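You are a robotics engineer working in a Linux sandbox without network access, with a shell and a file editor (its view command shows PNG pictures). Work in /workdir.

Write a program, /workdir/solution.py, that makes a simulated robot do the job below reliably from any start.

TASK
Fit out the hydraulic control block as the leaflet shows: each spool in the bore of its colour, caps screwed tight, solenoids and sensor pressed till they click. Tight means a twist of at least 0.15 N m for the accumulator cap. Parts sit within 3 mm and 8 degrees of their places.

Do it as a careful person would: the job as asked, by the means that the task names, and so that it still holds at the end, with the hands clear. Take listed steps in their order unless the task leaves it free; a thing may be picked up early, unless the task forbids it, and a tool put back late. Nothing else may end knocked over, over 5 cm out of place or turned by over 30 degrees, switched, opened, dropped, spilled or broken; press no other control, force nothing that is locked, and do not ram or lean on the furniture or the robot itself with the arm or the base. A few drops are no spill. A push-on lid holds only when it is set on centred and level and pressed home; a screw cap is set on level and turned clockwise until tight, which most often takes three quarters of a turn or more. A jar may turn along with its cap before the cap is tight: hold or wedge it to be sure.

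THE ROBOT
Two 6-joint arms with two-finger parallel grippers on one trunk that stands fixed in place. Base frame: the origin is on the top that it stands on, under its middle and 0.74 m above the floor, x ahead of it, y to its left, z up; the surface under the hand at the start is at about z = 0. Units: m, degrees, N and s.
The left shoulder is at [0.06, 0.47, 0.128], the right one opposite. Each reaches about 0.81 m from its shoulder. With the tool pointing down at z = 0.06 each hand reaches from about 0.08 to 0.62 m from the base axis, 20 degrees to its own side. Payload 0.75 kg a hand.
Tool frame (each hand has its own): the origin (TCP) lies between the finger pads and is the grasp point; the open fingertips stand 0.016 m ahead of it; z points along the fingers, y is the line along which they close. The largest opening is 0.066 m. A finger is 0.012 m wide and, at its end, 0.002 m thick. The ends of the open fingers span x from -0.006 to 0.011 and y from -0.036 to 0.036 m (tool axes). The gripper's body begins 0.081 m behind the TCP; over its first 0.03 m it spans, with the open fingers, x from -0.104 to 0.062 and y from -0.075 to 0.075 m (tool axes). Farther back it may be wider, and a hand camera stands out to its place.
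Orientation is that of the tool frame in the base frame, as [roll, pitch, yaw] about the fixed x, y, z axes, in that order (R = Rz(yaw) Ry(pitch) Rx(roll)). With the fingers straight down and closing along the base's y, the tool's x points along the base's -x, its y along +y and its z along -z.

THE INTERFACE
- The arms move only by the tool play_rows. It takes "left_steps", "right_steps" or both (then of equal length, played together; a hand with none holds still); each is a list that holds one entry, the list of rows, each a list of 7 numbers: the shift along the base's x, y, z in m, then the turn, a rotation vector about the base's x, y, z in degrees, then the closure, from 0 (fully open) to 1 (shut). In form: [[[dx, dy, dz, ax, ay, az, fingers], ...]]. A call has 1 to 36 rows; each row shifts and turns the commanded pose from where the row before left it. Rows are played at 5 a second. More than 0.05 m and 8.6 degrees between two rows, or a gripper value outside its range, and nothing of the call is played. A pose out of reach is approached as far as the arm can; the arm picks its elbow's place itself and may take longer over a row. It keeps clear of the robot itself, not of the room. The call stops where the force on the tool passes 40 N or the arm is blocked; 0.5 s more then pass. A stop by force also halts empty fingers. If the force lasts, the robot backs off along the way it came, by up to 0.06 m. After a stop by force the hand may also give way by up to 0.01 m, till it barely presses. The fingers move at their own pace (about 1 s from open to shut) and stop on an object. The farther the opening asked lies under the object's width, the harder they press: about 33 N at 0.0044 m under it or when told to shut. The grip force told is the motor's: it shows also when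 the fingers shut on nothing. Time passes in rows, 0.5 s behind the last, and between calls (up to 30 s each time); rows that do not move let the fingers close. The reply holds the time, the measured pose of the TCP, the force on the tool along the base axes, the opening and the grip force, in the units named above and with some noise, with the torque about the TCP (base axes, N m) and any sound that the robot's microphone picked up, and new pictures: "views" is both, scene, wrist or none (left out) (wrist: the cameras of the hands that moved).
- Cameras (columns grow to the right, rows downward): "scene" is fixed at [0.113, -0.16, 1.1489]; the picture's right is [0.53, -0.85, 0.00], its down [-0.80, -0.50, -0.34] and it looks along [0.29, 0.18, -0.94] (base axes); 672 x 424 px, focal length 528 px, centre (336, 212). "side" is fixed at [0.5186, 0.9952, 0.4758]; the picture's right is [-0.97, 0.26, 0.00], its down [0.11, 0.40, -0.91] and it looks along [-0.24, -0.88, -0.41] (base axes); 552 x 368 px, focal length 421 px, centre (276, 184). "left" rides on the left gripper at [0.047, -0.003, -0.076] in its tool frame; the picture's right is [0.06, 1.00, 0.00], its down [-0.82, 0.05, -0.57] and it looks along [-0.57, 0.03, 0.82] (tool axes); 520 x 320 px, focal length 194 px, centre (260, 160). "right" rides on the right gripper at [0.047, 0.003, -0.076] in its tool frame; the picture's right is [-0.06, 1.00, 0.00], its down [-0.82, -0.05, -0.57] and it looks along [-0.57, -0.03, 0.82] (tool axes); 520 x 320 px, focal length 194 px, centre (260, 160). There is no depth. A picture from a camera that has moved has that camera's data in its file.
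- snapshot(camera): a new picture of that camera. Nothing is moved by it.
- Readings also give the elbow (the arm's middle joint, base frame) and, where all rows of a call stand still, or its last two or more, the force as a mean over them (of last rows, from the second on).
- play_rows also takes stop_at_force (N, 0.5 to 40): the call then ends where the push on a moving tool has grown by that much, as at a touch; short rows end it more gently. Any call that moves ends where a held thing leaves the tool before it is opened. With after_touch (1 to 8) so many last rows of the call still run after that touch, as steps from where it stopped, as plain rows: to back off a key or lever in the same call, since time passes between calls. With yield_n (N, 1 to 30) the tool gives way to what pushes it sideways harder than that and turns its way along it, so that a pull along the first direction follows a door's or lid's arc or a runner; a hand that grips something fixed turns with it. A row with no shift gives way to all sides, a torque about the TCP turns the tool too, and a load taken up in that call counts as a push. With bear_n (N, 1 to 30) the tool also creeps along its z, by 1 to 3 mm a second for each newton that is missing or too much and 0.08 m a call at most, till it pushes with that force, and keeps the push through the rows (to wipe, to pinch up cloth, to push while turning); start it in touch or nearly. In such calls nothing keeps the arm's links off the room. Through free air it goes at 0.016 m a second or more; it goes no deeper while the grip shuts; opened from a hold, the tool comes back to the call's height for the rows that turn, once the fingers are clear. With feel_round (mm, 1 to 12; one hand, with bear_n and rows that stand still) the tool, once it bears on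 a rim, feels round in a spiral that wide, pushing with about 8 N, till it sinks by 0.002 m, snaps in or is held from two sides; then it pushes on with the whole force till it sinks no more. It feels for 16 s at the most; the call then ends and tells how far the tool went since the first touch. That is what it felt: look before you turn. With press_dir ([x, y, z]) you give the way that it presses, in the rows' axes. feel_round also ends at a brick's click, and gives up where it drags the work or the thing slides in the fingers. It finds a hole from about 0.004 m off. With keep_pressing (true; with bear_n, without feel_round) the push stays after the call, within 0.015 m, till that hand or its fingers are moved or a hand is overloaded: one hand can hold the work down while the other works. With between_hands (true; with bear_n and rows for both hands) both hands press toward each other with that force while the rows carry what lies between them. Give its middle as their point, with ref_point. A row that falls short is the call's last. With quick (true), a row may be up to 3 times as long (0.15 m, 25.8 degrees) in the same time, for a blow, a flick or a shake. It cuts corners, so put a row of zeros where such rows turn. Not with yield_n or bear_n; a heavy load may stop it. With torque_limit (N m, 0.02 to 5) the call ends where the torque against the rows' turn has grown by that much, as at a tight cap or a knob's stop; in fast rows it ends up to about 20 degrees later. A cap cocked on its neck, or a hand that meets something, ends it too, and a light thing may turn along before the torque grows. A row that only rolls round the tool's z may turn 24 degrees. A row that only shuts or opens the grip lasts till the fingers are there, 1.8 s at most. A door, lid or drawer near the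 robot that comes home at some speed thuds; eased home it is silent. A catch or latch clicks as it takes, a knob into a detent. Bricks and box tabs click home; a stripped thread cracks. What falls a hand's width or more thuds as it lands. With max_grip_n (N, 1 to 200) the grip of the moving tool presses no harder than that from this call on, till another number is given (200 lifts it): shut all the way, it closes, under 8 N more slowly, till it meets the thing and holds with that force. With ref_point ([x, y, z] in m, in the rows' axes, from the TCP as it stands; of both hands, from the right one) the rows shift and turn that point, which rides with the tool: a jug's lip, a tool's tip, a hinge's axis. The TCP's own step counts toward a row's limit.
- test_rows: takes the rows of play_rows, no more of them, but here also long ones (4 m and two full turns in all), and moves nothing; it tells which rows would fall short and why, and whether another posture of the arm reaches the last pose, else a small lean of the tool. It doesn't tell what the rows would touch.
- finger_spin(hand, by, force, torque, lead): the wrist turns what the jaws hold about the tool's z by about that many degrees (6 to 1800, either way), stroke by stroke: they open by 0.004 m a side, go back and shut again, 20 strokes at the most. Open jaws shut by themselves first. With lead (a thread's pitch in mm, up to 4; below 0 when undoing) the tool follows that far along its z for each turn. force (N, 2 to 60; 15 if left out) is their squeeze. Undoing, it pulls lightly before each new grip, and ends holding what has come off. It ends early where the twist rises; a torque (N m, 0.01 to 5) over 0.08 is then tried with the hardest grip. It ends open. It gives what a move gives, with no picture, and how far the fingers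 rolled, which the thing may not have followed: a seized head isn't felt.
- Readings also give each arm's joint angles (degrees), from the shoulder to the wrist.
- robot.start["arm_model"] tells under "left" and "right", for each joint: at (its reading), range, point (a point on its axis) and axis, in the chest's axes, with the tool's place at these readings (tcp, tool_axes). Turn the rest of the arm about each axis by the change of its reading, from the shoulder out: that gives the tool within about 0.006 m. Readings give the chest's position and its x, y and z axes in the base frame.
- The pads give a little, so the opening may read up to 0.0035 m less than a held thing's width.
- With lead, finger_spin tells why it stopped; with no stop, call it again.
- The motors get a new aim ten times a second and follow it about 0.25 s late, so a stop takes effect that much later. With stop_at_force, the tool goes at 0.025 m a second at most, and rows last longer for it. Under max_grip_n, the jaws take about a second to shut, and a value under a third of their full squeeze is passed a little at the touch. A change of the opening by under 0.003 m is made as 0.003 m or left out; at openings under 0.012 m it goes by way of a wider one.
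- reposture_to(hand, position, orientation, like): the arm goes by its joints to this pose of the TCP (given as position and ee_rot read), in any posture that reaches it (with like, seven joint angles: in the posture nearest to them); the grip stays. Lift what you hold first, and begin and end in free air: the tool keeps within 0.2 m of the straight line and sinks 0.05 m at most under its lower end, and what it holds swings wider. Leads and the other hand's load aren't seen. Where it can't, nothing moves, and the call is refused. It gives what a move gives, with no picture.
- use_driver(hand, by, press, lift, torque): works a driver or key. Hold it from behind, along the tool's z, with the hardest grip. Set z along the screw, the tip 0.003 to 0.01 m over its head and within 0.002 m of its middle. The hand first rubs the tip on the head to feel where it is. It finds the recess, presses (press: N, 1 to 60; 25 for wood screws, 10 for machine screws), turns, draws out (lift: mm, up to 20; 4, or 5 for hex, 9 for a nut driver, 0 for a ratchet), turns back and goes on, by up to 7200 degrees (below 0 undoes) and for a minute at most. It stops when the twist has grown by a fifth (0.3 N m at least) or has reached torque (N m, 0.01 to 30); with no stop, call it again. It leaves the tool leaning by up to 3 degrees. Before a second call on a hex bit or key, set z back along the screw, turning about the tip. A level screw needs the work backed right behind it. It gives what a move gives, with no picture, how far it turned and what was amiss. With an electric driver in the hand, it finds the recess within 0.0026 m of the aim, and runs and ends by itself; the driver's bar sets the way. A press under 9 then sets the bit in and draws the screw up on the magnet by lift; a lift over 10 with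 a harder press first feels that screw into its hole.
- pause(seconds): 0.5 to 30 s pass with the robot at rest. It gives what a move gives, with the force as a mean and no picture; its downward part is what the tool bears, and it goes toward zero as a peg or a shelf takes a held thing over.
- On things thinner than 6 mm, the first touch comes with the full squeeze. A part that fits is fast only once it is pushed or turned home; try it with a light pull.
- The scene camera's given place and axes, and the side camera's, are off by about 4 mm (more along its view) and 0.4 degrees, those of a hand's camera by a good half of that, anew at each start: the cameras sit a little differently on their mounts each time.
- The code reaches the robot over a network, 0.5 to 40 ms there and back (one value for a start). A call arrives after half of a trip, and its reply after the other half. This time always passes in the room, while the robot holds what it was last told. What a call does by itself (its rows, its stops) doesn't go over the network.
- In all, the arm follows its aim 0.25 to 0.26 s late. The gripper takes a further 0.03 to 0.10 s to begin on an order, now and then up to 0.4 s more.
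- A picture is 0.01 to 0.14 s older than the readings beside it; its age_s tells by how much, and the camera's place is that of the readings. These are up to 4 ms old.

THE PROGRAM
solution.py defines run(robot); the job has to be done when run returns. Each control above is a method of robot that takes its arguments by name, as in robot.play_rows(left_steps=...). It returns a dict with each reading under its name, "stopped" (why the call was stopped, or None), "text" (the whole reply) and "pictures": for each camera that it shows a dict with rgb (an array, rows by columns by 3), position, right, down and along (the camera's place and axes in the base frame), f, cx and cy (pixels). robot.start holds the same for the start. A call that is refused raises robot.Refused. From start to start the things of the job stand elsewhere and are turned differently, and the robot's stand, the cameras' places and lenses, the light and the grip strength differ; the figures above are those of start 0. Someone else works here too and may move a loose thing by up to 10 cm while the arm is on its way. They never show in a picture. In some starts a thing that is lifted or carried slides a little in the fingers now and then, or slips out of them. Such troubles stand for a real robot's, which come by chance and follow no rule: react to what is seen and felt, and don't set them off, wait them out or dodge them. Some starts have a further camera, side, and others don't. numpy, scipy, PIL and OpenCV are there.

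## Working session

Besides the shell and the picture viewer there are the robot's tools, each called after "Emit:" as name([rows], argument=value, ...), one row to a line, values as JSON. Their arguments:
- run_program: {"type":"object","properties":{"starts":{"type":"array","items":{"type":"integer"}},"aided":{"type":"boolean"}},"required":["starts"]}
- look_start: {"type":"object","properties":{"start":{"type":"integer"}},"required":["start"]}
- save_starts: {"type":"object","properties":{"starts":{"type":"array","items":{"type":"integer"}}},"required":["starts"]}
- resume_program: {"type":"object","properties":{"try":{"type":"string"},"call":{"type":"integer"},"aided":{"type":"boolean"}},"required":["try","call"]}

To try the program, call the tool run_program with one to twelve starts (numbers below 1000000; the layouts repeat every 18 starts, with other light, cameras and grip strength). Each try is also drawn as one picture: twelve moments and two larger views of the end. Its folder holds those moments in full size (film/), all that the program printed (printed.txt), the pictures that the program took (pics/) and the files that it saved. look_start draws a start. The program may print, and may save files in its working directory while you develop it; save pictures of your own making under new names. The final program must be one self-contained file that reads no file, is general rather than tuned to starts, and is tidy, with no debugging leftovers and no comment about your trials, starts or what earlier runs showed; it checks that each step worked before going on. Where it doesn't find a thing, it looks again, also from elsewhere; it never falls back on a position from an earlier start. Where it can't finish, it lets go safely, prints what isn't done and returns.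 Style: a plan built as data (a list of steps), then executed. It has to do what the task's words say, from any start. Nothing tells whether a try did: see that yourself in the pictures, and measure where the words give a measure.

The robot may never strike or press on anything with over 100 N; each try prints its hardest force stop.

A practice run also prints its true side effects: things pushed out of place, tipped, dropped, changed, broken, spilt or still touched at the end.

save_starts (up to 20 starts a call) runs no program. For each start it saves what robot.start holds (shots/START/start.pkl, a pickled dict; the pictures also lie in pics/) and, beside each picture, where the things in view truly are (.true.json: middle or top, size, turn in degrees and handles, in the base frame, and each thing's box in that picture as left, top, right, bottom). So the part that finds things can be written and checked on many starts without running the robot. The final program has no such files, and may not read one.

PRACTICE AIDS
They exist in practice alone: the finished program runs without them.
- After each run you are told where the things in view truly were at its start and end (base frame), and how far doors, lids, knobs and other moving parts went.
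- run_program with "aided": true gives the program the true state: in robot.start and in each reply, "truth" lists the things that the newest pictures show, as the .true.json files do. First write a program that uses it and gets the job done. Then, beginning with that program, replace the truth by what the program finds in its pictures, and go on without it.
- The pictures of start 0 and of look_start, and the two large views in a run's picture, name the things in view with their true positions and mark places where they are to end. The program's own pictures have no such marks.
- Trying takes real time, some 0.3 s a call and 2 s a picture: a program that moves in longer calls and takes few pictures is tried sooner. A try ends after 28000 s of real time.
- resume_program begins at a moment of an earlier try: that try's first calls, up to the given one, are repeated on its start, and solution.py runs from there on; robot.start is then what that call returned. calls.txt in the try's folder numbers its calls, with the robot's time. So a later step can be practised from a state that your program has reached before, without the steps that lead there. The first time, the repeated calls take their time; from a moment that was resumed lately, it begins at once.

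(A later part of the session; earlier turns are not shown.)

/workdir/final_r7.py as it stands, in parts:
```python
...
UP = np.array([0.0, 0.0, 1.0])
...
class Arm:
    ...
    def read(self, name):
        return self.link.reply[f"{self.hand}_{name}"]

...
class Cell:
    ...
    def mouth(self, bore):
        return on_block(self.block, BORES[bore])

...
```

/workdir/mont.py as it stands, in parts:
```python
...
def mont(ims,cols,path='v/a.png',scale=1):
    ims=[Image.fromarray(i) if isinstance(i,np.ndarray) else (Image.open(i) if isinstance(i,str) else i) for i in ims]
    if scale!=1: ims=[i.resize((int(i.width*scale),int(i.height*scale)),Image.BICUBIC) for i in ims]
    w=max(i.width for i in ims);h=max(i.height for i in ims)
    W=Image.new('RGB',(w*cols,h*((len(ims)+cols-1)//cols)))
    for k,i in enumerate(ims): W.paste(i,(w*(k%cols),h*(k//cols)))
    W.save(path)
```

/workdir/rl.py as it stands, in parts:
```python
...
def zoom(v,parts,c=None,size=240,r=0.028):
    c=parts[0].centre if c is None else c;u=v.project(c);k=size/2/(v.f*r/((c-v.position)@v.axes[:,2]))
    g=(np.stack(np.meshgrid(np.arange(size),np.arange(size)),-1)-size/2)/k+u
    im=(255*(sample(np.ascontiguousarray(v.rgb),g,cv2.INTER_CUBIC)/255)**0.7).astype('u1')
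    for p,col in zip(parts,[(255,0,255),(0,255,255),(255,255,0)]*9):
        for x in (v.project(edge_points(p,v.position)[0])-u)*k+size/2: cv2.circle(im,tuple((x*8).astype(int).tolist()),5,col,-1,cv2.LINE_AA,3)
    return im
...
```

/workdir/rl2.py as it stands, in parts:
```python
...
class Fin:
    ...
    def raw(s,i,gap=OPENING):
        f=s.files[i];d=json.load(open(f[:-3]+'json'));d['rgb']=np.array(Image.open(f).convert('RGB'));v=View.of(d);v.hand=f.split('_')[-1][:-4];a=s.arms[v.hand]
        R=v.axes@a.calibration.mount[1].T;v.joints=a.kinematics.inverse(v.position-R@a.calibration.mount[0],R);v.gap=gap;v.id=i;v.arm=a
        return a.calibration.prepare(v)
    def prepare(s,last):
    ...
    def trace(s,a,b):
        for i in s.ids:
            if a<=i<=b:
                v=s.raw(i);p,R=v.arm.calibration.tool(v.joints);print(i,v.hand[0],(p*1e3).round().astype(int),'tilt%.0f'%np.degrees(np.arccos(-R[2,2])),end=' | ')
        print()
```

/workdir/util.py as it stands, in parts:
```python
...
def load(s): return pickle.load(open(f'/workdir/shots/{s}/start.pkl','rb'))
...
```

```bash
cd /workdir; cat src/i_plan.py; cat rl.py; awk '{c[$4]++} END{for(k in c) print k,c[k]}' runs/031_start95/calls.txt; ls runs/031_start95/pics | wc -l
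```

```text
# ---------------------------------------------------------------- ways to hold a part

LEANS = np.r_[0, np.outer([10, 20, 30, 38, 45, 52, 60, 75, 90, 110, 130, 145], [1, -1]).ravel()] * DEG
RESTING_PRICE, RETRY_PRICE = 4, 3
APPROACH = 30 * MM
# The room that the hand asks for, and the room with which it makes do where it may only brush past furniture.
ROOM, BRUSHING = 0.5 * MM, -2.5 * MM


@dataclass
class Stance:
    """A tool pose that has a part, which sits in the hand as `held`, at some place."""
    arm: Arm
    held: Part
    position: np.ndarray
    axes: np.ndarray
    gap: float
    cost: float

    @property
    def outward(self):
        """The way out of the zone round the arm's foot, or no way if the stance isn't in there."""
        arm = self.arm
        as_read, _ = arm.kinematics.forward(arm.calibration.joints(self.position, self.axes))
        return (arm.radius(as_read) < FOOT_ZONE[0]) * unit((self.position - arm.kinematics.shoulder) * [1, 1, 0])

    def over(self, height):
        """The pose so far up the way out, which stays between the fingers."""
        way = UP + 0.6 * self.outward
        return self.position + height * unit(way - self.axes[:, 1] * (way @ self.axes[:, 1])), self.axes

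    def posture(self, height):
        return self.arm.calibration.joints(*self.over(height))

    def admitted(self):
        """Whether the arm reaches all the way in, and the robot lets it come so near to its foot and to the trunk."""
        tight = replace(self, position=self.position - 2 * MM * self.outward)
        path = [tight.posture(APPROACH * share) for share in (1, 0.5, 0, 0.5, 1)]
        if any(q is None for q in path):
            return False
        return (path[2][0] < 72 * DEG and not self.outward.any()) or self.arm.admits(path)

    def resembles(self, other):
        return np.linalg.norm(self.position - other.position) < 0.03 and np.linalg.norm(self.axes - other.axes) < 0.3


def cheapest(options):
    return min(filter(None, options), key=lambda option: option.cost, default=None)


def in_hand(kind, lean):
    """A part in the tool frame, taken so that the tool leans by this much when the part is upright.

    Fingers that come from its side reach beyond its axis, or they would squeeze it out."""
    axis = UP @ tool_axes(0, lean)
    beyond = min(4.5 * MM, 0.18 * kind.width) * axis[0] * np.cross([0, 1, 0], axis)
    return Part(kind, PAD + beyond + (kind.length / 2 - kind.grip) * axis, axis)


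def free_length(held):
    """How far the foot of a held part stands out beyond the fingers."""
    return ((finger_points(held.kind.width, 1) - held.point(0)) @ held.axis).min()


def strain(q, axes):
    """The price of a posture near the trunk, or of one that is soft: far out, near the wrist's dead point, twisted."""
    waist, _, elbow, twist, bend, roll = q / DEG
    beyond = np.maximum([(waist - 71) / 2.5, (60 - elbow) / 18, (35 - bend) / 15, (bend - 105) / 15], 0)
    return beyond @ beyond + (twist / 60) ** 2 + (roll / 200) ** 2 + (axes[2, 1] / 0.2) ** 2 + 1 + axes[2, 2]


def best_stance(arm, held, part, solids, lift=0.0, least=ROOM):
    """The cheapest stance that has the part at its place with at least so much room, judged `lift` higher, or None."""
    options, frame, own = [], frame_about(part.axis), frame_about(held.axis)
    for turn in np.arange(0, 360, 10) * DEG:
        axes = frame @ rot_z(turn) @ own.T
        position = part.centre - axes @ held.centre
        if abs(axes[2, 1]) < 0.4 and axes[2, 2] < -0.45:
            q = arm.solve(position + UP * lift, axes, 0.11)
            if q is not None and arm.solve(position + UP * 0.04, axes, 0.11) is not None:
                options.append((strain(q, axes), q, position, axes))
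    best = None
    for spare, price in ((13 * MM, 0), (8 * MM, 1.5)) if options else ():
        gap = held.span + spare
        shape = hand_shape(gap)
        for cost, q, position, axes in sorted(options, key=lambda option: option[0]):
            if best is not None and cost + price >= best.cost:
                break
            room = arm.room(q, shape, solids, 6 * MM)
            cramped = 6 * (1 - room / (6 * MM)) ** 2 + 2 * max(-room, 0) / MM
            stance = Stance(arm, held, position, axes, gap, cost + price + cramped)
            if room > least and (best is None or stance.cost < best.cost) and stance.admitted():
                best = stance
    return best


def takes(arms, part, solids, leans=LEANS, least=ROOM):
    """The stances to take a part in: the best for each arm and lean that works."""
    ways = [part, replace(part, axis=-part.axis)] if part.kind.reversible else [part]
    options = (cheapest(best_stance(arm, in_hand(part.kind, lean), way, solids, least=least) for way in ways)
               for arm in arms for lean in leans)
    return list(filter(None, options))


def end_takes(arms, part, solids, least):
    """The stances that get a lying part out of a narrow place by its ends, taken deeply or by their upper halves."""
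    options = []
    for arm, side, (reach, price) in product(arms, (-1.0, 1.0), ((3.5 * MM, 2), (-1.5 * MM, 5))):
        take = best_stance(arm, Part(part.kind, PAD - reach * UP, np.array([0, side, 0])), part, solids, least=least)
        options += [replace(take, cost=take.cost + price)] if take else []
    return options


def entry_depth(held):
    """How deep a held part is put into its bore before the fingers let it go."""
    return min(free_length(held) - 1.5 * MM, held.kind.entry)


def entry_stance(arm, held, mouth, solids):
    """The best stance that has a held part entered into the bore with this mouth, or None.

    The hand camera judges the place of the foot best when it looks along the part."""
    depth = entry_depth(held)
    if depth < min(3.5 * MM, held.kind.entry):
        return None
    stance = best_stance(arm, held, Part.entered(held.kind, mouth, depth), solids, 4 * MM)
    shallow = max(min(8.5 * MM, held.kind.entry) - depth, 0) / (1.5 * MM)
    sideways = np.cross(held.axis, unit(held.centre - arm.calibration.mount[0]))[1]
    far = max(arm.radius(mouth) - 0.48, 0) / 0.08
    return stance and replace(stance, cost=stance.cost + shallow ** 2 + 3 * sideways ** 2 + far ** 2)


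@dataclass
class Move:
    """Take a part in this stance and enter it, or else rest it on the bench first for another grip."""
    part: Part
    take: Stance
    cost: float
    rest: Part = None


def resting_places(kind, arms, solids, near):
    """Places for a part on free patches of the bench, the roomiest and nearest first."""
    points = plane_grid(np.arange(0.06, 0.56, 0.02), np.arange(-0.5, 0.51, 0.02), 6 * MM).reshape(-1, 3)
    points = points[[min(arm.radius(point) for arm in arms) > FOOT_ZONE[0] + 0.04 for point in points]]
    room = np.min([solid.distance(points) for solid in solids], 0) - np.hypot(kind.radius, kind.length / 2 * kind.lies)
    order = np.argsort(np.linalg.norm(points - near, axis=1) - 5 * np.minimum(room, 0.045))
    spots = []
    for point in points[order[room[order] > 0.012]]:
        if all(np.linalg.norm(point - spot) > 0.035 for spot in spots):
            spots.append(point)
    return spots


class Planner:
    """Finds how a part gets into one bore, if it can be by other stances than those tried before."""

    def __init__(self, arms, kind, mouth, solids, tried, least):
        self.arms, self.kind, self.mouth, self.solids, self.tried = arms, kind, mouth, solids, tried
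        self.least, self.entries = least, {}

    def options(self, part):
        solids = self.solids(part)
        options = takes(self.arms, part, solids, least=self.least) + end_takes(self.arms, part, solids, self.least)
        return [replace(take, cost=take.cost + RETRY_PRICE * sum(map(take.resembles, self.tried))) for take in options]

    def entry_cost(self, take):
        key = take.arm.hand, take.held.axis.tobytes()
        if key not in self.entries:
            stance = entry_stance(take.arm, take.held, self.mouth, self.solids(None))
            self.entries[key] = np.inf if stance is None else stance.cost
        return self.entries[key]

    def direct(self, part, options):
        """The cheapest move that enters the part in the grip that it is taken in, or None."""
        moves = (Move(part, take, take.cost + self.entry_cost(take)) for take in options)
        return cheapest(move for move in moves if move.cost < np.inf)

    def by_rest(self, part, options):
        """The cheapest move that rests the part where it can be taken well for its bore, or None."""
        if not options:
            return None
        solids, best = self.solids(part), None
        lying = self.kind.lies or part.axis[2] < -0.7 or all(take.held.endwise for take in options)
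        leans = np.array([-45, -38, -52] if lying else [0, 10, 20]) * DEG
        axes = [heading(a) for a in np.arange(0, 360, 30) * DEG] if lying else [UP]
        options = sorted(options, key=lambda take: take.cost)
        for number, spot in enumerate(resting_places(self.kind, self.arms, solids, self.mouth * [0.8, 0.5, 0])[:60]):
            for rest in (Part.resting(self.kind, *spot[:2], axis) for axis in axes):
                onward = self.direct(rest, takes(self.arms, rest, solids, leans))
                for take in options if onward else ():
                    cost = take.cost + onward.cost + RESTING_PRICE
                    if best is not None and cost >= best.cost:
                        break
                    put = best_stance(take.arm, take.held, rest, solids)
                    best = cheapest([best, put and Move(part, take, cost + put.cost, rest)])
            if best is not None and best.cost < options[0].cost + RESTING_PRICE + 1 + 0.2 * number:
                break
        return best

    def plan(self, parts):
        """The cheapest move for any of these parts, or None."""
        options = {part: self.options(part) for part in parts}
        best = cheapest(self.direct(part, options[part]) for part in parts)
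        for part in sorted((p for p in parts if options[p]), key=lambda p: cheapest(options[p]).cost):
            if best is None or (best.rest is None and best.cost > cheapest(options[part]).cost + RESTING_PRICE + 2):
                best = cheapest([best, self.by_rest(part, options[part])])
        return best
"""offline helpers for runs made with dev.py"""
exec(open('/workdir/t_dbg.py').read().split("if __name__=='__main__':\n    ims")[0])
exec(open('/workdir/dev.py').read().split("def run(robot)")[0])
from PIL import Image
def P(*a): print(*a)
class Run:
    def __init__(s,name):
        s.dir=glob.glob(f'/workdir/runs/{name}*')[0];s.start,s.log=pickle.load(open(s.dir+'/log.pkl','rb'));s.states=pickle.load(open(s.dir+'/states.pkl','rb'))
        s.files=sorted(glob.glob(s.dir+'/pics/*.png'))
    def job(s,call):
        class R: start=s.start;Refused=KeyError
        j=Job(R,PLAN);k=max([k for k in s.states if k<=call] or [min(s.states)]);restore(j,s.states[k]);j.cell.link.reply=s.reply(call);return j
    def reply(s,call): return next((r for n,_,_,r in s.log[:call][::-1] if 'left_position' in r),s.start)
    def snaps(s,a=0,b=9999): return [i+1 for i,(n,_,k,r) in enumerate(s.log) if n=='snapshot' and k['camera'] in HANDS and a<=i+1<=b]
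    def pic(s,call):
        h=s.log[call-1][2]['camera'];o=[i for i in s.snaps() if s.log[i-1][2]['camera']==h];F=[f for f in s.files if f.endswith(f'_{h}.png')]
        F.sort(key=lambda f:int(f.split('/')[-1].split('_')[0]));return np.array(Image.open(F[len(F)-len(o)+o.index(call)]).convert('RGB'))
    def view(s,call,job=None):
        j=job or s.job(call);n,_,k,r=s.log[call-1];h=k['camera'];a=j.cell.arms[HANDS.index(h)];j.cell.link.reply=s.reply(call)
        j.cell.link.call=lambda *x,**y:{'pictures':{h:{**r['pictures'][h],'rgb':s.pic(call)}}}
        v=j.cell.labelled(a.look(),0);v.arm=a;v.job=j;v.truth=r.get('truth');return v

def zoom(v,parts,c=None,size=240,r=0.028):
    c=parts[0].centre if c is None else c;u=v.project(c);k=size/2/(v.f*r/((c-v.position)@v.axes[:,2]))
    g=(np.stack(np.meshgrid(np.arange(size),np.arange(size)),-1)-size/2)/k+u
    im=(255*(sample(np.ascontiguousarray(v.rgb),g,cv2.INTER_CUBIC)/255)**0.7).astype('u1')
    for p,col in zip(parts,[(255,0,255),(0,255,255),(255,255,0)]*9):
        for x in (v.project(edge_points(p,v.position)[0])-u)*k+size/2: cv2.circle(im,tuple((x*8).astype(int).tolist()),5,col,-1,cv2.LINE_AA,3)
    return im
def lab(v): return replace(v,rgb=PAL[v.labels].astype('u1'))
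def pairs(V,parts,c=None,size=130,r=0.035): return [np.vstack([zoom(v,[],parts[0].centre if c is None else c,size,r),zoom(lab(v),parts,c,size,r)]) for v in V]
def show(name,a,b):
    r=Run(name);j=r.job(a)
    for c in range(a,b+1):
        n,_,k,rep=r.log[c-1]
        if 'left_position' not in rep: print(c,n,k.get('camera',''));continue
        j.cell.link.reply=rep;hand='left' if 'left_steps' in k or k.get('hand')=='left' else 'right';arm=j.cell.arms[HANDS.index(hand)]
        rows=k.get(hand+'_steps',[[]])[0]
        print(c,n[:4],hand[0],len(rows),'pos',(arm.pose[0]*1e3).round(1),'q',(arm.joints/DEG).round(1),'F',arm.read('ft_force'),'gap',arm.gap, 'sum',(np.sum(rows,0)[:3]*1e3).round(1) if len(rows) else '',rep.get('heard',''))
def last_truth(): return []
reposture_to 4
snapshot 336
test_rows 2077
play_rows 794
680
```

```bash
cd /workdir; cat > /tmp/a.py <<'E'
exec(open('rl2.py').read())
f=Fin('031',95)
print(f.ids[:70]);
# compress calls
last=None;o=[]
for c in f.calls:
    if c[3]!=last: o.append([c[3],c[0],c[1],0]);last=c[3]
    o[-1][3]+=1
print(' '.join('%s@%s(%ss)x%d'%(a[:4],b,t.split('.')[0],n) for a,b,t,n in o if float(t)>1850))
E
python3 /tmp/a.py; ls runs/031_start95/pics | tail -5; python3 - <<'E'
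import json
for t in json.load(open('/workdir/shots/95/pics/000_scene.true.json')):
    if 'sensor' in str(t): print(t)
E
```

```text
[10, 12, 15, 17, 20, 22, 25, 27, 30, 32, 35, 37, 41, 44, 46, 49, 51, 54, 56, 59, 61, 64, 66, 69, 72, 74, 76, 79, 81, 83, 86, 88, 90, 93, 95, 97, 100, 102, 104, 107, 109, 112, 115, 117, 119, 122, 124, 126, 129, 131, 133, 135, 138, 140, 142, 144, 147, 149, 152, 154, 158, 164, 176, 180, 182, 186, 191, 202, 232, 234]
test@1434(1851s)x105 play@1539(1878s)x4 snap@1543(1893s)x1 play@1544(1897s)x1 snap@1545(1897s)x1 play@1546(1905s)x2 snap@1548(1907s)x1 play@1549(1911s)x1 snap@1550(1911s)x1 play@1551(1915s)x1 snap@1552(1915s)x1 play@1553(1918s)x1 snap@1554(1918s)x1 play@1555(1923s)x1 snap@1556(1923s)x1 play@1557(1927s)x1 snap@1558(1927s)x1 play@1559(1930s)x1 snap@1560(1930s)x1 test@1561(1939s)x86 play@1647(1968s)x3 snap@1650(1981s)x1 test@1651(1981s)x104 play@1755(2017s)x2 snap@1757(2022s)x1 play@1758(2027s)x1 snap@1759(2027s)x1 play@1760(2035s)x2 snap@1762(2036s)x1 play@1763(2040s)x1 snap@1764(2040s)x1 play@1765(2044s)x1 snap@1766(2044s)x1 play@1767(2048s)x1 snap@1768(2048s)x1 play@1769(2052s)x1 snap@1770(2052s)x1 play@1771(2056s)x1 snap@1772(2056s)x1 play@1773(2060s)x1 snap@1774(2060s)x1 test@1775(2069s)x86 play@1861(2088s)x2 snap@1863(2093s)x1 test@1864(2095s)x112 play@1976(2124s)x3 snap@1979(2135s)x1 play@1980(2139s)x1 snap@1981(2139s)x1 play@1982(2145s)x1 snap@1983(2145s)x1 test@1984(2152s)x84 play@2068(2190s)x3 snap@2071(2197s)x1 play@2072(2200s)x5 snap@2077(2215s)x1 play@2078(2218s)x5 snap@2083(2235s)x1 play@2084(2238s)x1 snap@2085(2238s)x1 test@2086(2241s)x95 play@2181(2261s)x2 snap@2183(2267s)x1 play@2184(2270s)x5 snap@2189(2284s)x1 play@2190(2287s)x6 snap@2196(2296s)x1 play@2197(2303s)x2 snap@2199(2308s)x1 play@2200(2312s)x1 snap@2201(2312s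)x1 play@2202(2319s)x1 snap@2203(2319s)x1 test@2204(2322s)x109 play@2313(2342s)x1 snap@2314(2342s)x1 play@2315(2348s)x1 snap@2316(2348s)x1 play@2317(2355s)x1 snap@2318(2355s)x1 test@2319(2358s)x114 play@2433(2378s)x2 snap@2435(2383s)x1 test@2436(2384s)x107 play@2543(2411s)x3 snap@2546(2422s)x1 play@2547(2427s)x1 snap@2548(2427s)x1 play@2549(2435s)x2 snap@2551(2436s)x1 play@2552(2440s)x1 snap@2553(2440s)x1 play@2554(2444s)x1 snap@2555(2444s)x1 play@2556(2448s)x1 snap@2557(2448s)x1 play@2558(2452s)x1 snap@2559(2452s)x1 play@2560(2457s)x1 snap@2561(2457s)x1 play@2562(2460s)x1 snap@2563(2460s)x1 test@2564(2469s)x88 play@2652(2506s)x3 snap@2655(2516s)x1 test@2656(2517s)x106 play@2762(2551s)x2 snap@2764(2554s)x1 play@2765(2560s)x1 snap@2766(2560s)x1 play@2767(2564s)x1 snap@2768(2564s)x1 play@2769(2568s)x1 snap@2770(2568s)x1 play@2771(2572s)x1 snap@2772(2572s)x1 play@2773(2577s)x1 snap@2774(2577s)x1 play@2775(2585s)x1 snap@2776(2585s)x1 play@2777(2590s)x1 snap@2778(2590s)x1 play@2779(2593s)x1 snap@2780(2593s)x1 play@2781(2600s)x1 snap@2782(2600s)x1 play@2783(2602s)x1 snap@2784(2602s)x1 play@2785(2605s)x1 snap@2786(2605s)x1 play@2787(2607s)x1 snap@2788(2607s)x1 play@2789(2611s)x1 snap@2790(2611s)x1 play@2791(2613s)x1 snap@2792(2613s)x1 play@2793(2616s)x1 snap@2794(2616s)x1 play@2795(2618s)x1 snap@2796(2618s)x1 play@2797(2621s)x1 snap@2798(2621s)x1 play@2799(2624s)x1 snap@2800(2624s)x1 play@2801(2627s)x1 snap@2802(2627s)x1 play@2803(2630s)x1 snap@2804(2630s)x1 play@2805(2633s)x1 snap@2806(2633s)x1 play@2807(2636s)x1 snap@2808(2636s)x1 play@2809(2639s)x2 snap@2811(2641s)x1 play@2812(2644s)x1 snap@2813(2644s)x1 play@2814(2647s)x1 snap@2815(2647s)x1 play@2816(2650s)x1 snap@2817(2650s)x1 play@2818(2653s)x1 snap@2819(2653s)x1 play@2820(2658s)x1 snap@2821(2658s)x1 play@2822(2660s)x1 snap@2823(2660s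)x1 play@2824(2664s)x1 snap@2825(2664s)x1 play@2826(2666s)x1 snap@2827(2666s)x1 play@2828(2670s)x1 snap@2829(2670s)x1 play@2830(2672s)x1 snap@2831(2672s)x1 play@2832(2675s)x1 snap@2833(2675s)x1 play@2834(2677s)x1 snap@2835(2677s)x1 play@2836(2680s)x1 snap@2837(2680s)x1 play@2838(2683s)x1 snap@2839(2683s)x1 play@2840(2688s)x2 snap@2842(2693s)x1 play@2843(2697s)x1 snap@2844(2697s)x1 play@2845(2702s)x1 snap@2846(2702s)x1 play@2847(2710s)x2 snap@2849(2711s)x1 play@2850(2717s)x1 snap@2851(2717s)x1 play@2852(2723s)x1 snap@2853(2723s)x1 play@2854(2726s)x1 snap@2855(2726s)x1 play@2856(2729s)x1 snap@2857(2729s)x1 play@2858(2731s)x1 snap@2859(2731s)x1 play@2860(2734s)x1 snap@2861(2734s)x1 play@2862(2736s)x1 snap@2863(2736s)x1 play@2864(2739s)x1 snap@2865(2739s)x1 play@2866(2742s)x1 snap@2867(2742s)x1 play@2868(2745s)x1 snap@2869(2745s)x1 play@2870(2747s)x1 snap@2871(2747s)x1 play@2872(2751s)x1 snap@2873(2751s)x1 play@2874(2754s)x1 snap@2875(2754s)x1 play@2876(2756s)x1 snap@2877(2757s)x1 play@2878(2760s)x2 snap@2880(2762s)x1 play@2881(2765s)x1 snap@2882(2765s)x1 play@2883(2768s)x1 snap@2884(2768s)x1 play@2885(2772s)x1 snap@2886(2772s)x1 play@2887(2774s)x1 snap@2888(2774s)x1 play@2889(2777s)x1 snap@2890(2777s)x1 play@2891(2780s)x1 snap@2892(2780s)x1 play@2893(2783s)x1 snap@2894(2783s)x1 play@2895(2786s)x1 snap@2896(2786s)x1 play@2897(2788s)x1 snap@2898(2788s)x1 play@2899(2791s)x1 snap@2900(2791s)x1 play@2901(2794s)x1 snap@2902(2794s)x1 play@2903(2796s)x1 snap@2904(2796s)x1 play@2905(2801s)x2 snap@2907(2806s)x1 play@2908(2810s)x1 snap@2909(2810s)x1 play@2910(2815s)x1 snap@2911(2815s)x1 play@2912(2823s)x2 snap@2914(2825s)x1 play@2915(2830s)x1 snap@2916(2830s)x1 play@2917(2837s)x1 snap@2918(2837s)x1 play@2919(2839s)x1 snap@2920(2839s)x1 play@2921(2842s)x1 snap@2922(2842s)x1 play@2923(2844s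)x1 snap@2924(2844s)x1 play@2925(2847s)x1 snap@2926(2847s)x1 play@2927(2850s)x1 snap@2928(2850s)x1 play@2929(2852s)x1 snap@2930(2852s)x1 play@2931(2855s)x1 snap@2932(2855s)x1 play@2933(2858s)x1 snap@2934(2858s)x1 play@2935(2861s)x1 snap@2936(2861s)x1 play@2937(2864s)x1 snap@2938(2864s)x1 play@2939(2867s)x1 snap@2940(2867s)x1 play@2941(2870s)x1 snap@2942(2870s)x1 play@2943(2873s)x1 snap@2944(2873s)x1 play@2945(2876s)x2 snap@2947(2878s)x1 play@2948(2880s)x1 snap@2949(2880s)x1 play@2950(2884s)x1 snap@2951(2884s)x1 play@2952(2886s)x1 snap@2953(2886s)x1 play@2954(2890s)x1 snap@2955(2890s)x1 play@2956(2895s)x1 snap@2957(2895s)x1 play@2958(2897s)x1 snap@2959(2897s)x1 play@2960(2901s)x1 snap@2961(2901s)x1 play@2962(2903s)x1 snap@2963(2903s)x1 play@2964(2906s)x1 snap@2965(2906s)x1 play@2966(2909s)x1 snap@2967(2909s)x1 play@2968(2911s)x1 snap@2969(2911s)x1 play@2970(2914s)x1 snap@2971(2914s)x1 play@2972(2917s)x1 snap@2973(2917s)x1 play@2974(2919s)x1 snap@2975(2919s)x1 play@2976(2925s)x2 snap@2978(2929s)x1 play@2979(2933s)x1 snap@2980(2933s)x1 play@2981(2938s)x1 snap@2982(2938s)x1 play@2983(2946s)x2 snap@2985(2948s)x1 play@2986(2954s)x1 snap@2987(2954s)x1 test@2988(2959s)x91 play@3079(2984s)x1 snap@3080(2984s)x1 play@3081(2990s)x1 snap@3082(2990s)x1 play@3083(2997s)x1 snap@3084(2997s)x1 test@3085(3000s)x113 play@3198(3024s)x3 snap@3201(3037s)x1 play@3202(3039s)x10
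968_right.png
974_right.json
974_right.png
981_right.json
981_right.png
```

```bash
cd /workdir; cat > /tmp/a.py <<'E'
exec(open('rl2.py').read())
f=Fin('031',95)
f.prepare(149)
print([(p.kind.name,(p.centre*1e3).round(),p.axis.round(2),round(s,2)) for p,s in f.c.loose.items() if p.kind.name=='sensor'])
print(f.c.block)
f.trace(1300,2780);f.trace(2980,3300)
E
time python3 /tmp/a.py; python3 - <<'E'
import json
d=json.load(open('/workdir/shots/95/pics/000_scene.true.json'))
d=d if isinstance(d,list) else d[[k for k in d if isinstance(d[k],list)][0]]
for t in d:
    if 'sensor' in str(t): print(t)
E
sed -n '1380,1434p' runs/031_start95/calls.txt | tr '\n' ';'
```

```text
[ 0.28  0.05 -0.01] [2.1  1.39 0.85 1.69 1.79 1.23 1.69 1.29 1.53 3.05 1.87 1.48 1.21 0.76 1.46 2.44 1.97 1.93 2.84 2.5  1.73 2.38 6.24 2.06 0.91 0.51]
   found green spool [397. 352.  17.] z1.00 s0.89; blue spool [116. 206.  18.] z1.00 s0.89; cap [114. -25.  10.] z1.00 s0.77; gold spool [178. 123.  17.] z1.00 s0.86; strainer [ 442. -235.   18.] z1.00 s0.75; accumulator spring [437. 376.  11.] z1.00 s0.85; solenoid [ 321. -102.   14.] z0.00 s0.55; solenoid [ 162. -217.   18.] z-0.30 s0.54; solenoid [ 158. -169.   14.] z0.00 s0.53; sensor [ 409. -391.    9.] z-0.01 s0.75; piston [176.  19.   8.] z1.00 s0.74; cap [ 503. -285.    9.] z1.00 s0.69; accumulator spring [137. 277.  11.] z1.00 s0.78; piston [447. 144.   8.] z1.00 s0.72; solenoid [ 263. -373.   16.] z0.13 s0.51; valve spring [154.  72.  10.] z1.00 s0.84; valve spring [459. 296.  10.] z1.00 s0.82; valve spring [ 83. 175.  10.] z1.00 s0.86; valve spring [ 45. 304.  10.] z1.00 s0.83
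[('sensor', array([ 409., -391.,    9.]), array([ 0.  , -1.  , -0.01]), np.float64(0.75))]
[ 0.28  0.05 -0.01]
1301 r [313 -95  93] tilt20 | 1305 r [331 -96  56] tilt31 | 1311 r [320 -35 129] tilt60 | 1322 r [ 329 -457  199] tilt2 | 1324 r [320 -36 132] tilt60 | 1331 r [320 -35 130] tilt60 | 1340 r [ 424 -248   80] tilt0 | 1342 r [ 421 -200   86] tilt45 | 1345 r [ 451 -230   68] tilt22 | 1350 r [257  68 131] tilt20 | 1357 r [257  67 132] tilt20 | 1367 r [ 427 -395   86] tilt0 | 1370 r [ 407 -324   93] tilt45 | 1470 r [ 412 -409   49] tilt54 | 1476 r [252  14 132] tilt38 | 1486 r [252  13 130] tilt38 | 1490 l [271  15 165] tilt0 | 1492 l [219  81 171] tilt45 | 1494 l [263  25 167] tilt20 | 1605 r [254   1 168] tilt1 | 1607 r [292   6 162] tilt45 | 1610 r [235  36 157] tilt0 | 1612 r [252  32 226] tilt20 | 1614 r [203  27 215] tilt0 | 1616 r [198 -65 177] tilt0 | 1618 r [256 -69 198] tilt45 | 1620 r [344 -34 181] tilt0 | 1622 r [338 -20 199] tilt45 | 1713 l [253  31 134] tilt47 | 1820 r [256   1 168] tilt1 | 1822 r [292   5 161] tilt45 | 1825 r [236  35 158] tilt0 | 1827 r [252  30 227] tilt20 | 1829 r [203  24 217] tilt0 | 1831 r [199 -67 178] tilt0 | 1833 r [258 -70 200] tilt45 | 1836 r [344 -35 181] tilt0 | 1838 r [337 -22 203] tilt45 | 1927 r [255  13 134] tilt51 | 2043 l [271  15 176] tilt0 | 2045 l [233  59 164] tilt45 | 2047 l [291  45 165] tilt45 | 2136 r [250  12 125] tilt48 | 2142 r [ 446 -142   53] tilt40 | 2148 l [407 -82  96] tilt45 | 2150 l [441 -71  95] tilt45 | 2248 r [ 448 -147   50] tilt47 | 2255 r [252  10 129] tilt46 | 2262 r [253  12 129] tilt46 | 2265 l [268  15 165] tilt0 | 2267 l [220  80 170] tilt45 | 2269 l [264  25 164] tilt20 | 2380 l [235  24 172] tilt0 | 2382 l [255  65 162] tilt45 | 2384 l [193  18 131] tilt0 | 2501 l [249  30 133] tilt48 | 2613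 r [255   0 168] tilt1 | 2615 r [292   5 163] tilt45 | 2618 r [235  35 155] tilt0 | 2620 r [252  31 225] tilt20 | 2622 r [202  25 217] tilt0 | 2624 r [199 -67 176] tilt0 | 2626 r [258 -70 197] tilt45 | 2628 r [344 -36 181] tilt0 | 2630 r [337 -23 202] tilt45 | 2722 l [246  32 129] tilt47 | 
2981 l [286   7 181] tilt0 | 2984 l [281 128 170] tilt45 | 2986 l [373  56 150] tilt1 | 2988 l [159 311 190] tilt12 | 2990 l [218 215 190] tilt3 | 2992 l [272 131 190] tilt5 | 2994 l [313  63 192] tilt20 | 2996 l [475 232 185] tilt19 | 2998 l [404 272 191] tilt5 | 3000 l [319 322 190] tilt3 | 3002 l [224 376 190] tilt12 | 3004 l [361 472 191] tilt3 | 3006 l [250 472 191] tilt12 | 3008 l [224 566 191] tilt12 | 3010 l [320 622 191] tilt3 | 3012 l [460 471 191] tilt5 | 3014 l [540 471 192] tilt20 | 3017 r [ 360 -470  192] tilt2 | 3019 r [ 250 -470  191] tilt12 | 3021 r [ 320 -621  192] tilt3 | 3023 r [ 223 -565  191] tilt12 | 3025 r [ 155 -635  192] tilt12 | 3027 r [ 460 -470  192] tilt5 | 3029 r [ 539 -470  192] tilt20 | 3031 r [ 320 -320  190] tilt3 | 3033 r [ 225 -374  191] tilt12 | 3035 r [ 162 -309  191] tilt12 | 3037 r [ 220 -215  191] tilt3 | 3039 r [ 273 -132  192] tilt5 | 3041 r [315 -63 192] tilt20 | 3043 r [ 475 -230  190] tilt20 | 3045 r [ 407 -269  190] tilt5 | 3048 l [286  39 197] tilt0 | 3050 l [190  42 141] tilt0 | 3052 l [286   7 182] tilt0 | 3055 l [281 127 170] tilt45 | 3057 l [373  56 154] tilt1 | 3151 l [234  23 167] tilt0 | 3153 l [253  65 158] tilt45 | 3155 l [191  19 126] tilt0 | 3272 r [253  13 134] tilt33 | 
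1380 1769.0 s test_rows;1381 1769.1 s test_rows;1382 1769.1 s test_rows;1383 1769.2 s test_rows;1384 1769.2 s test_rows;1385 1769.3 s test_rows;1386 1769.4 s test_rows;1387 1769.9 s test_rows;1388 1769.9 s test_rows;1389 1770.0 s test_rows;1390 1770.0 s test_rows;1391 1770.0 s test_rows;1392 1770.0 s test_rows;1393 1770.1 s test_rows;1394 1770.1 s test_rows;1395 1770.1 s test_rows;1396 1770.2 s test_rows;1397 1770.4 s test_rows;1398 1771.3 s test_rows;1399 1771.3 s test_rows;1400 1771.4 s test_rows;1401 1771.4 s test_rows;1402 1771.4 s test_rows;1403 1771.5 s test_rows;1404 1772.9 s test_rows;1405 1772.9 s test_rows;1406 1774.8 s play_rows;1407 1782.8 s play_rows;1408 1786.4 s play_rows;1409 1786.4 s snapshot;1410 1789.0 s play_rows;1411 1790.2 s play_rows;1412 1792.5 s play_rows;1413 1800.8 s play_rows;1414 1804.8 s play_rows;1415 1804.9 s snapshot;1416 1808.4 s play_rows;1417 1809.8 s play_rows;1418 1810.9 s play_rows;1419 1813.5 s play_rows;1420 1815.0 s play_rows;1421 1816.7 s play_rows;1422 1818.5 s play_rows;1423 1819.6 s play_rows;1424 1821.9 s play_rows;1425 1821.9 s snapshot;1426 1824.0 s play_rows;1427 1830.2 s play_rows;1428 1835.2 s play_rows;1429 1835.2 s snapshot;1430 1839.6 s play_rows;1431 1839.6 s snapshot;1432 1846.4 s play_rows;1433 1846.4 s snapshot;1434 1851.5 s test_rows;
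real	0m41.570s
user	0m42.515s
sys	0m1.052s
```

```bash
cd /workdir; cat > /tmp/a.py <<'E'
exec(open('rl2.py').read())
f=Fin('031',95)
f.prepare(149)
m=f.c.mouth('sensor');print(m)
ims=[]
for i in (1476,1486,1490,1492,1494,1605,1607,1713,1820,1822,1927,2043,2045,2136,2255,2262,2265,2267,2380,2382,2501,2722,3151,3153):
    v=f.raw(i);im=zoom(v,[],m+UP*0.012,230,0.04).copy();cv2.putText(im,str(i),(4,18),0,0.6,(255,0,0),2);ims.append(im)
mont(ims,6)
E
time python3 /tmp/a.py
```

```text
[0.25 0.02 0.08]
real	0m1.206s
user	0m1.263s
sys	0m0.104s
```

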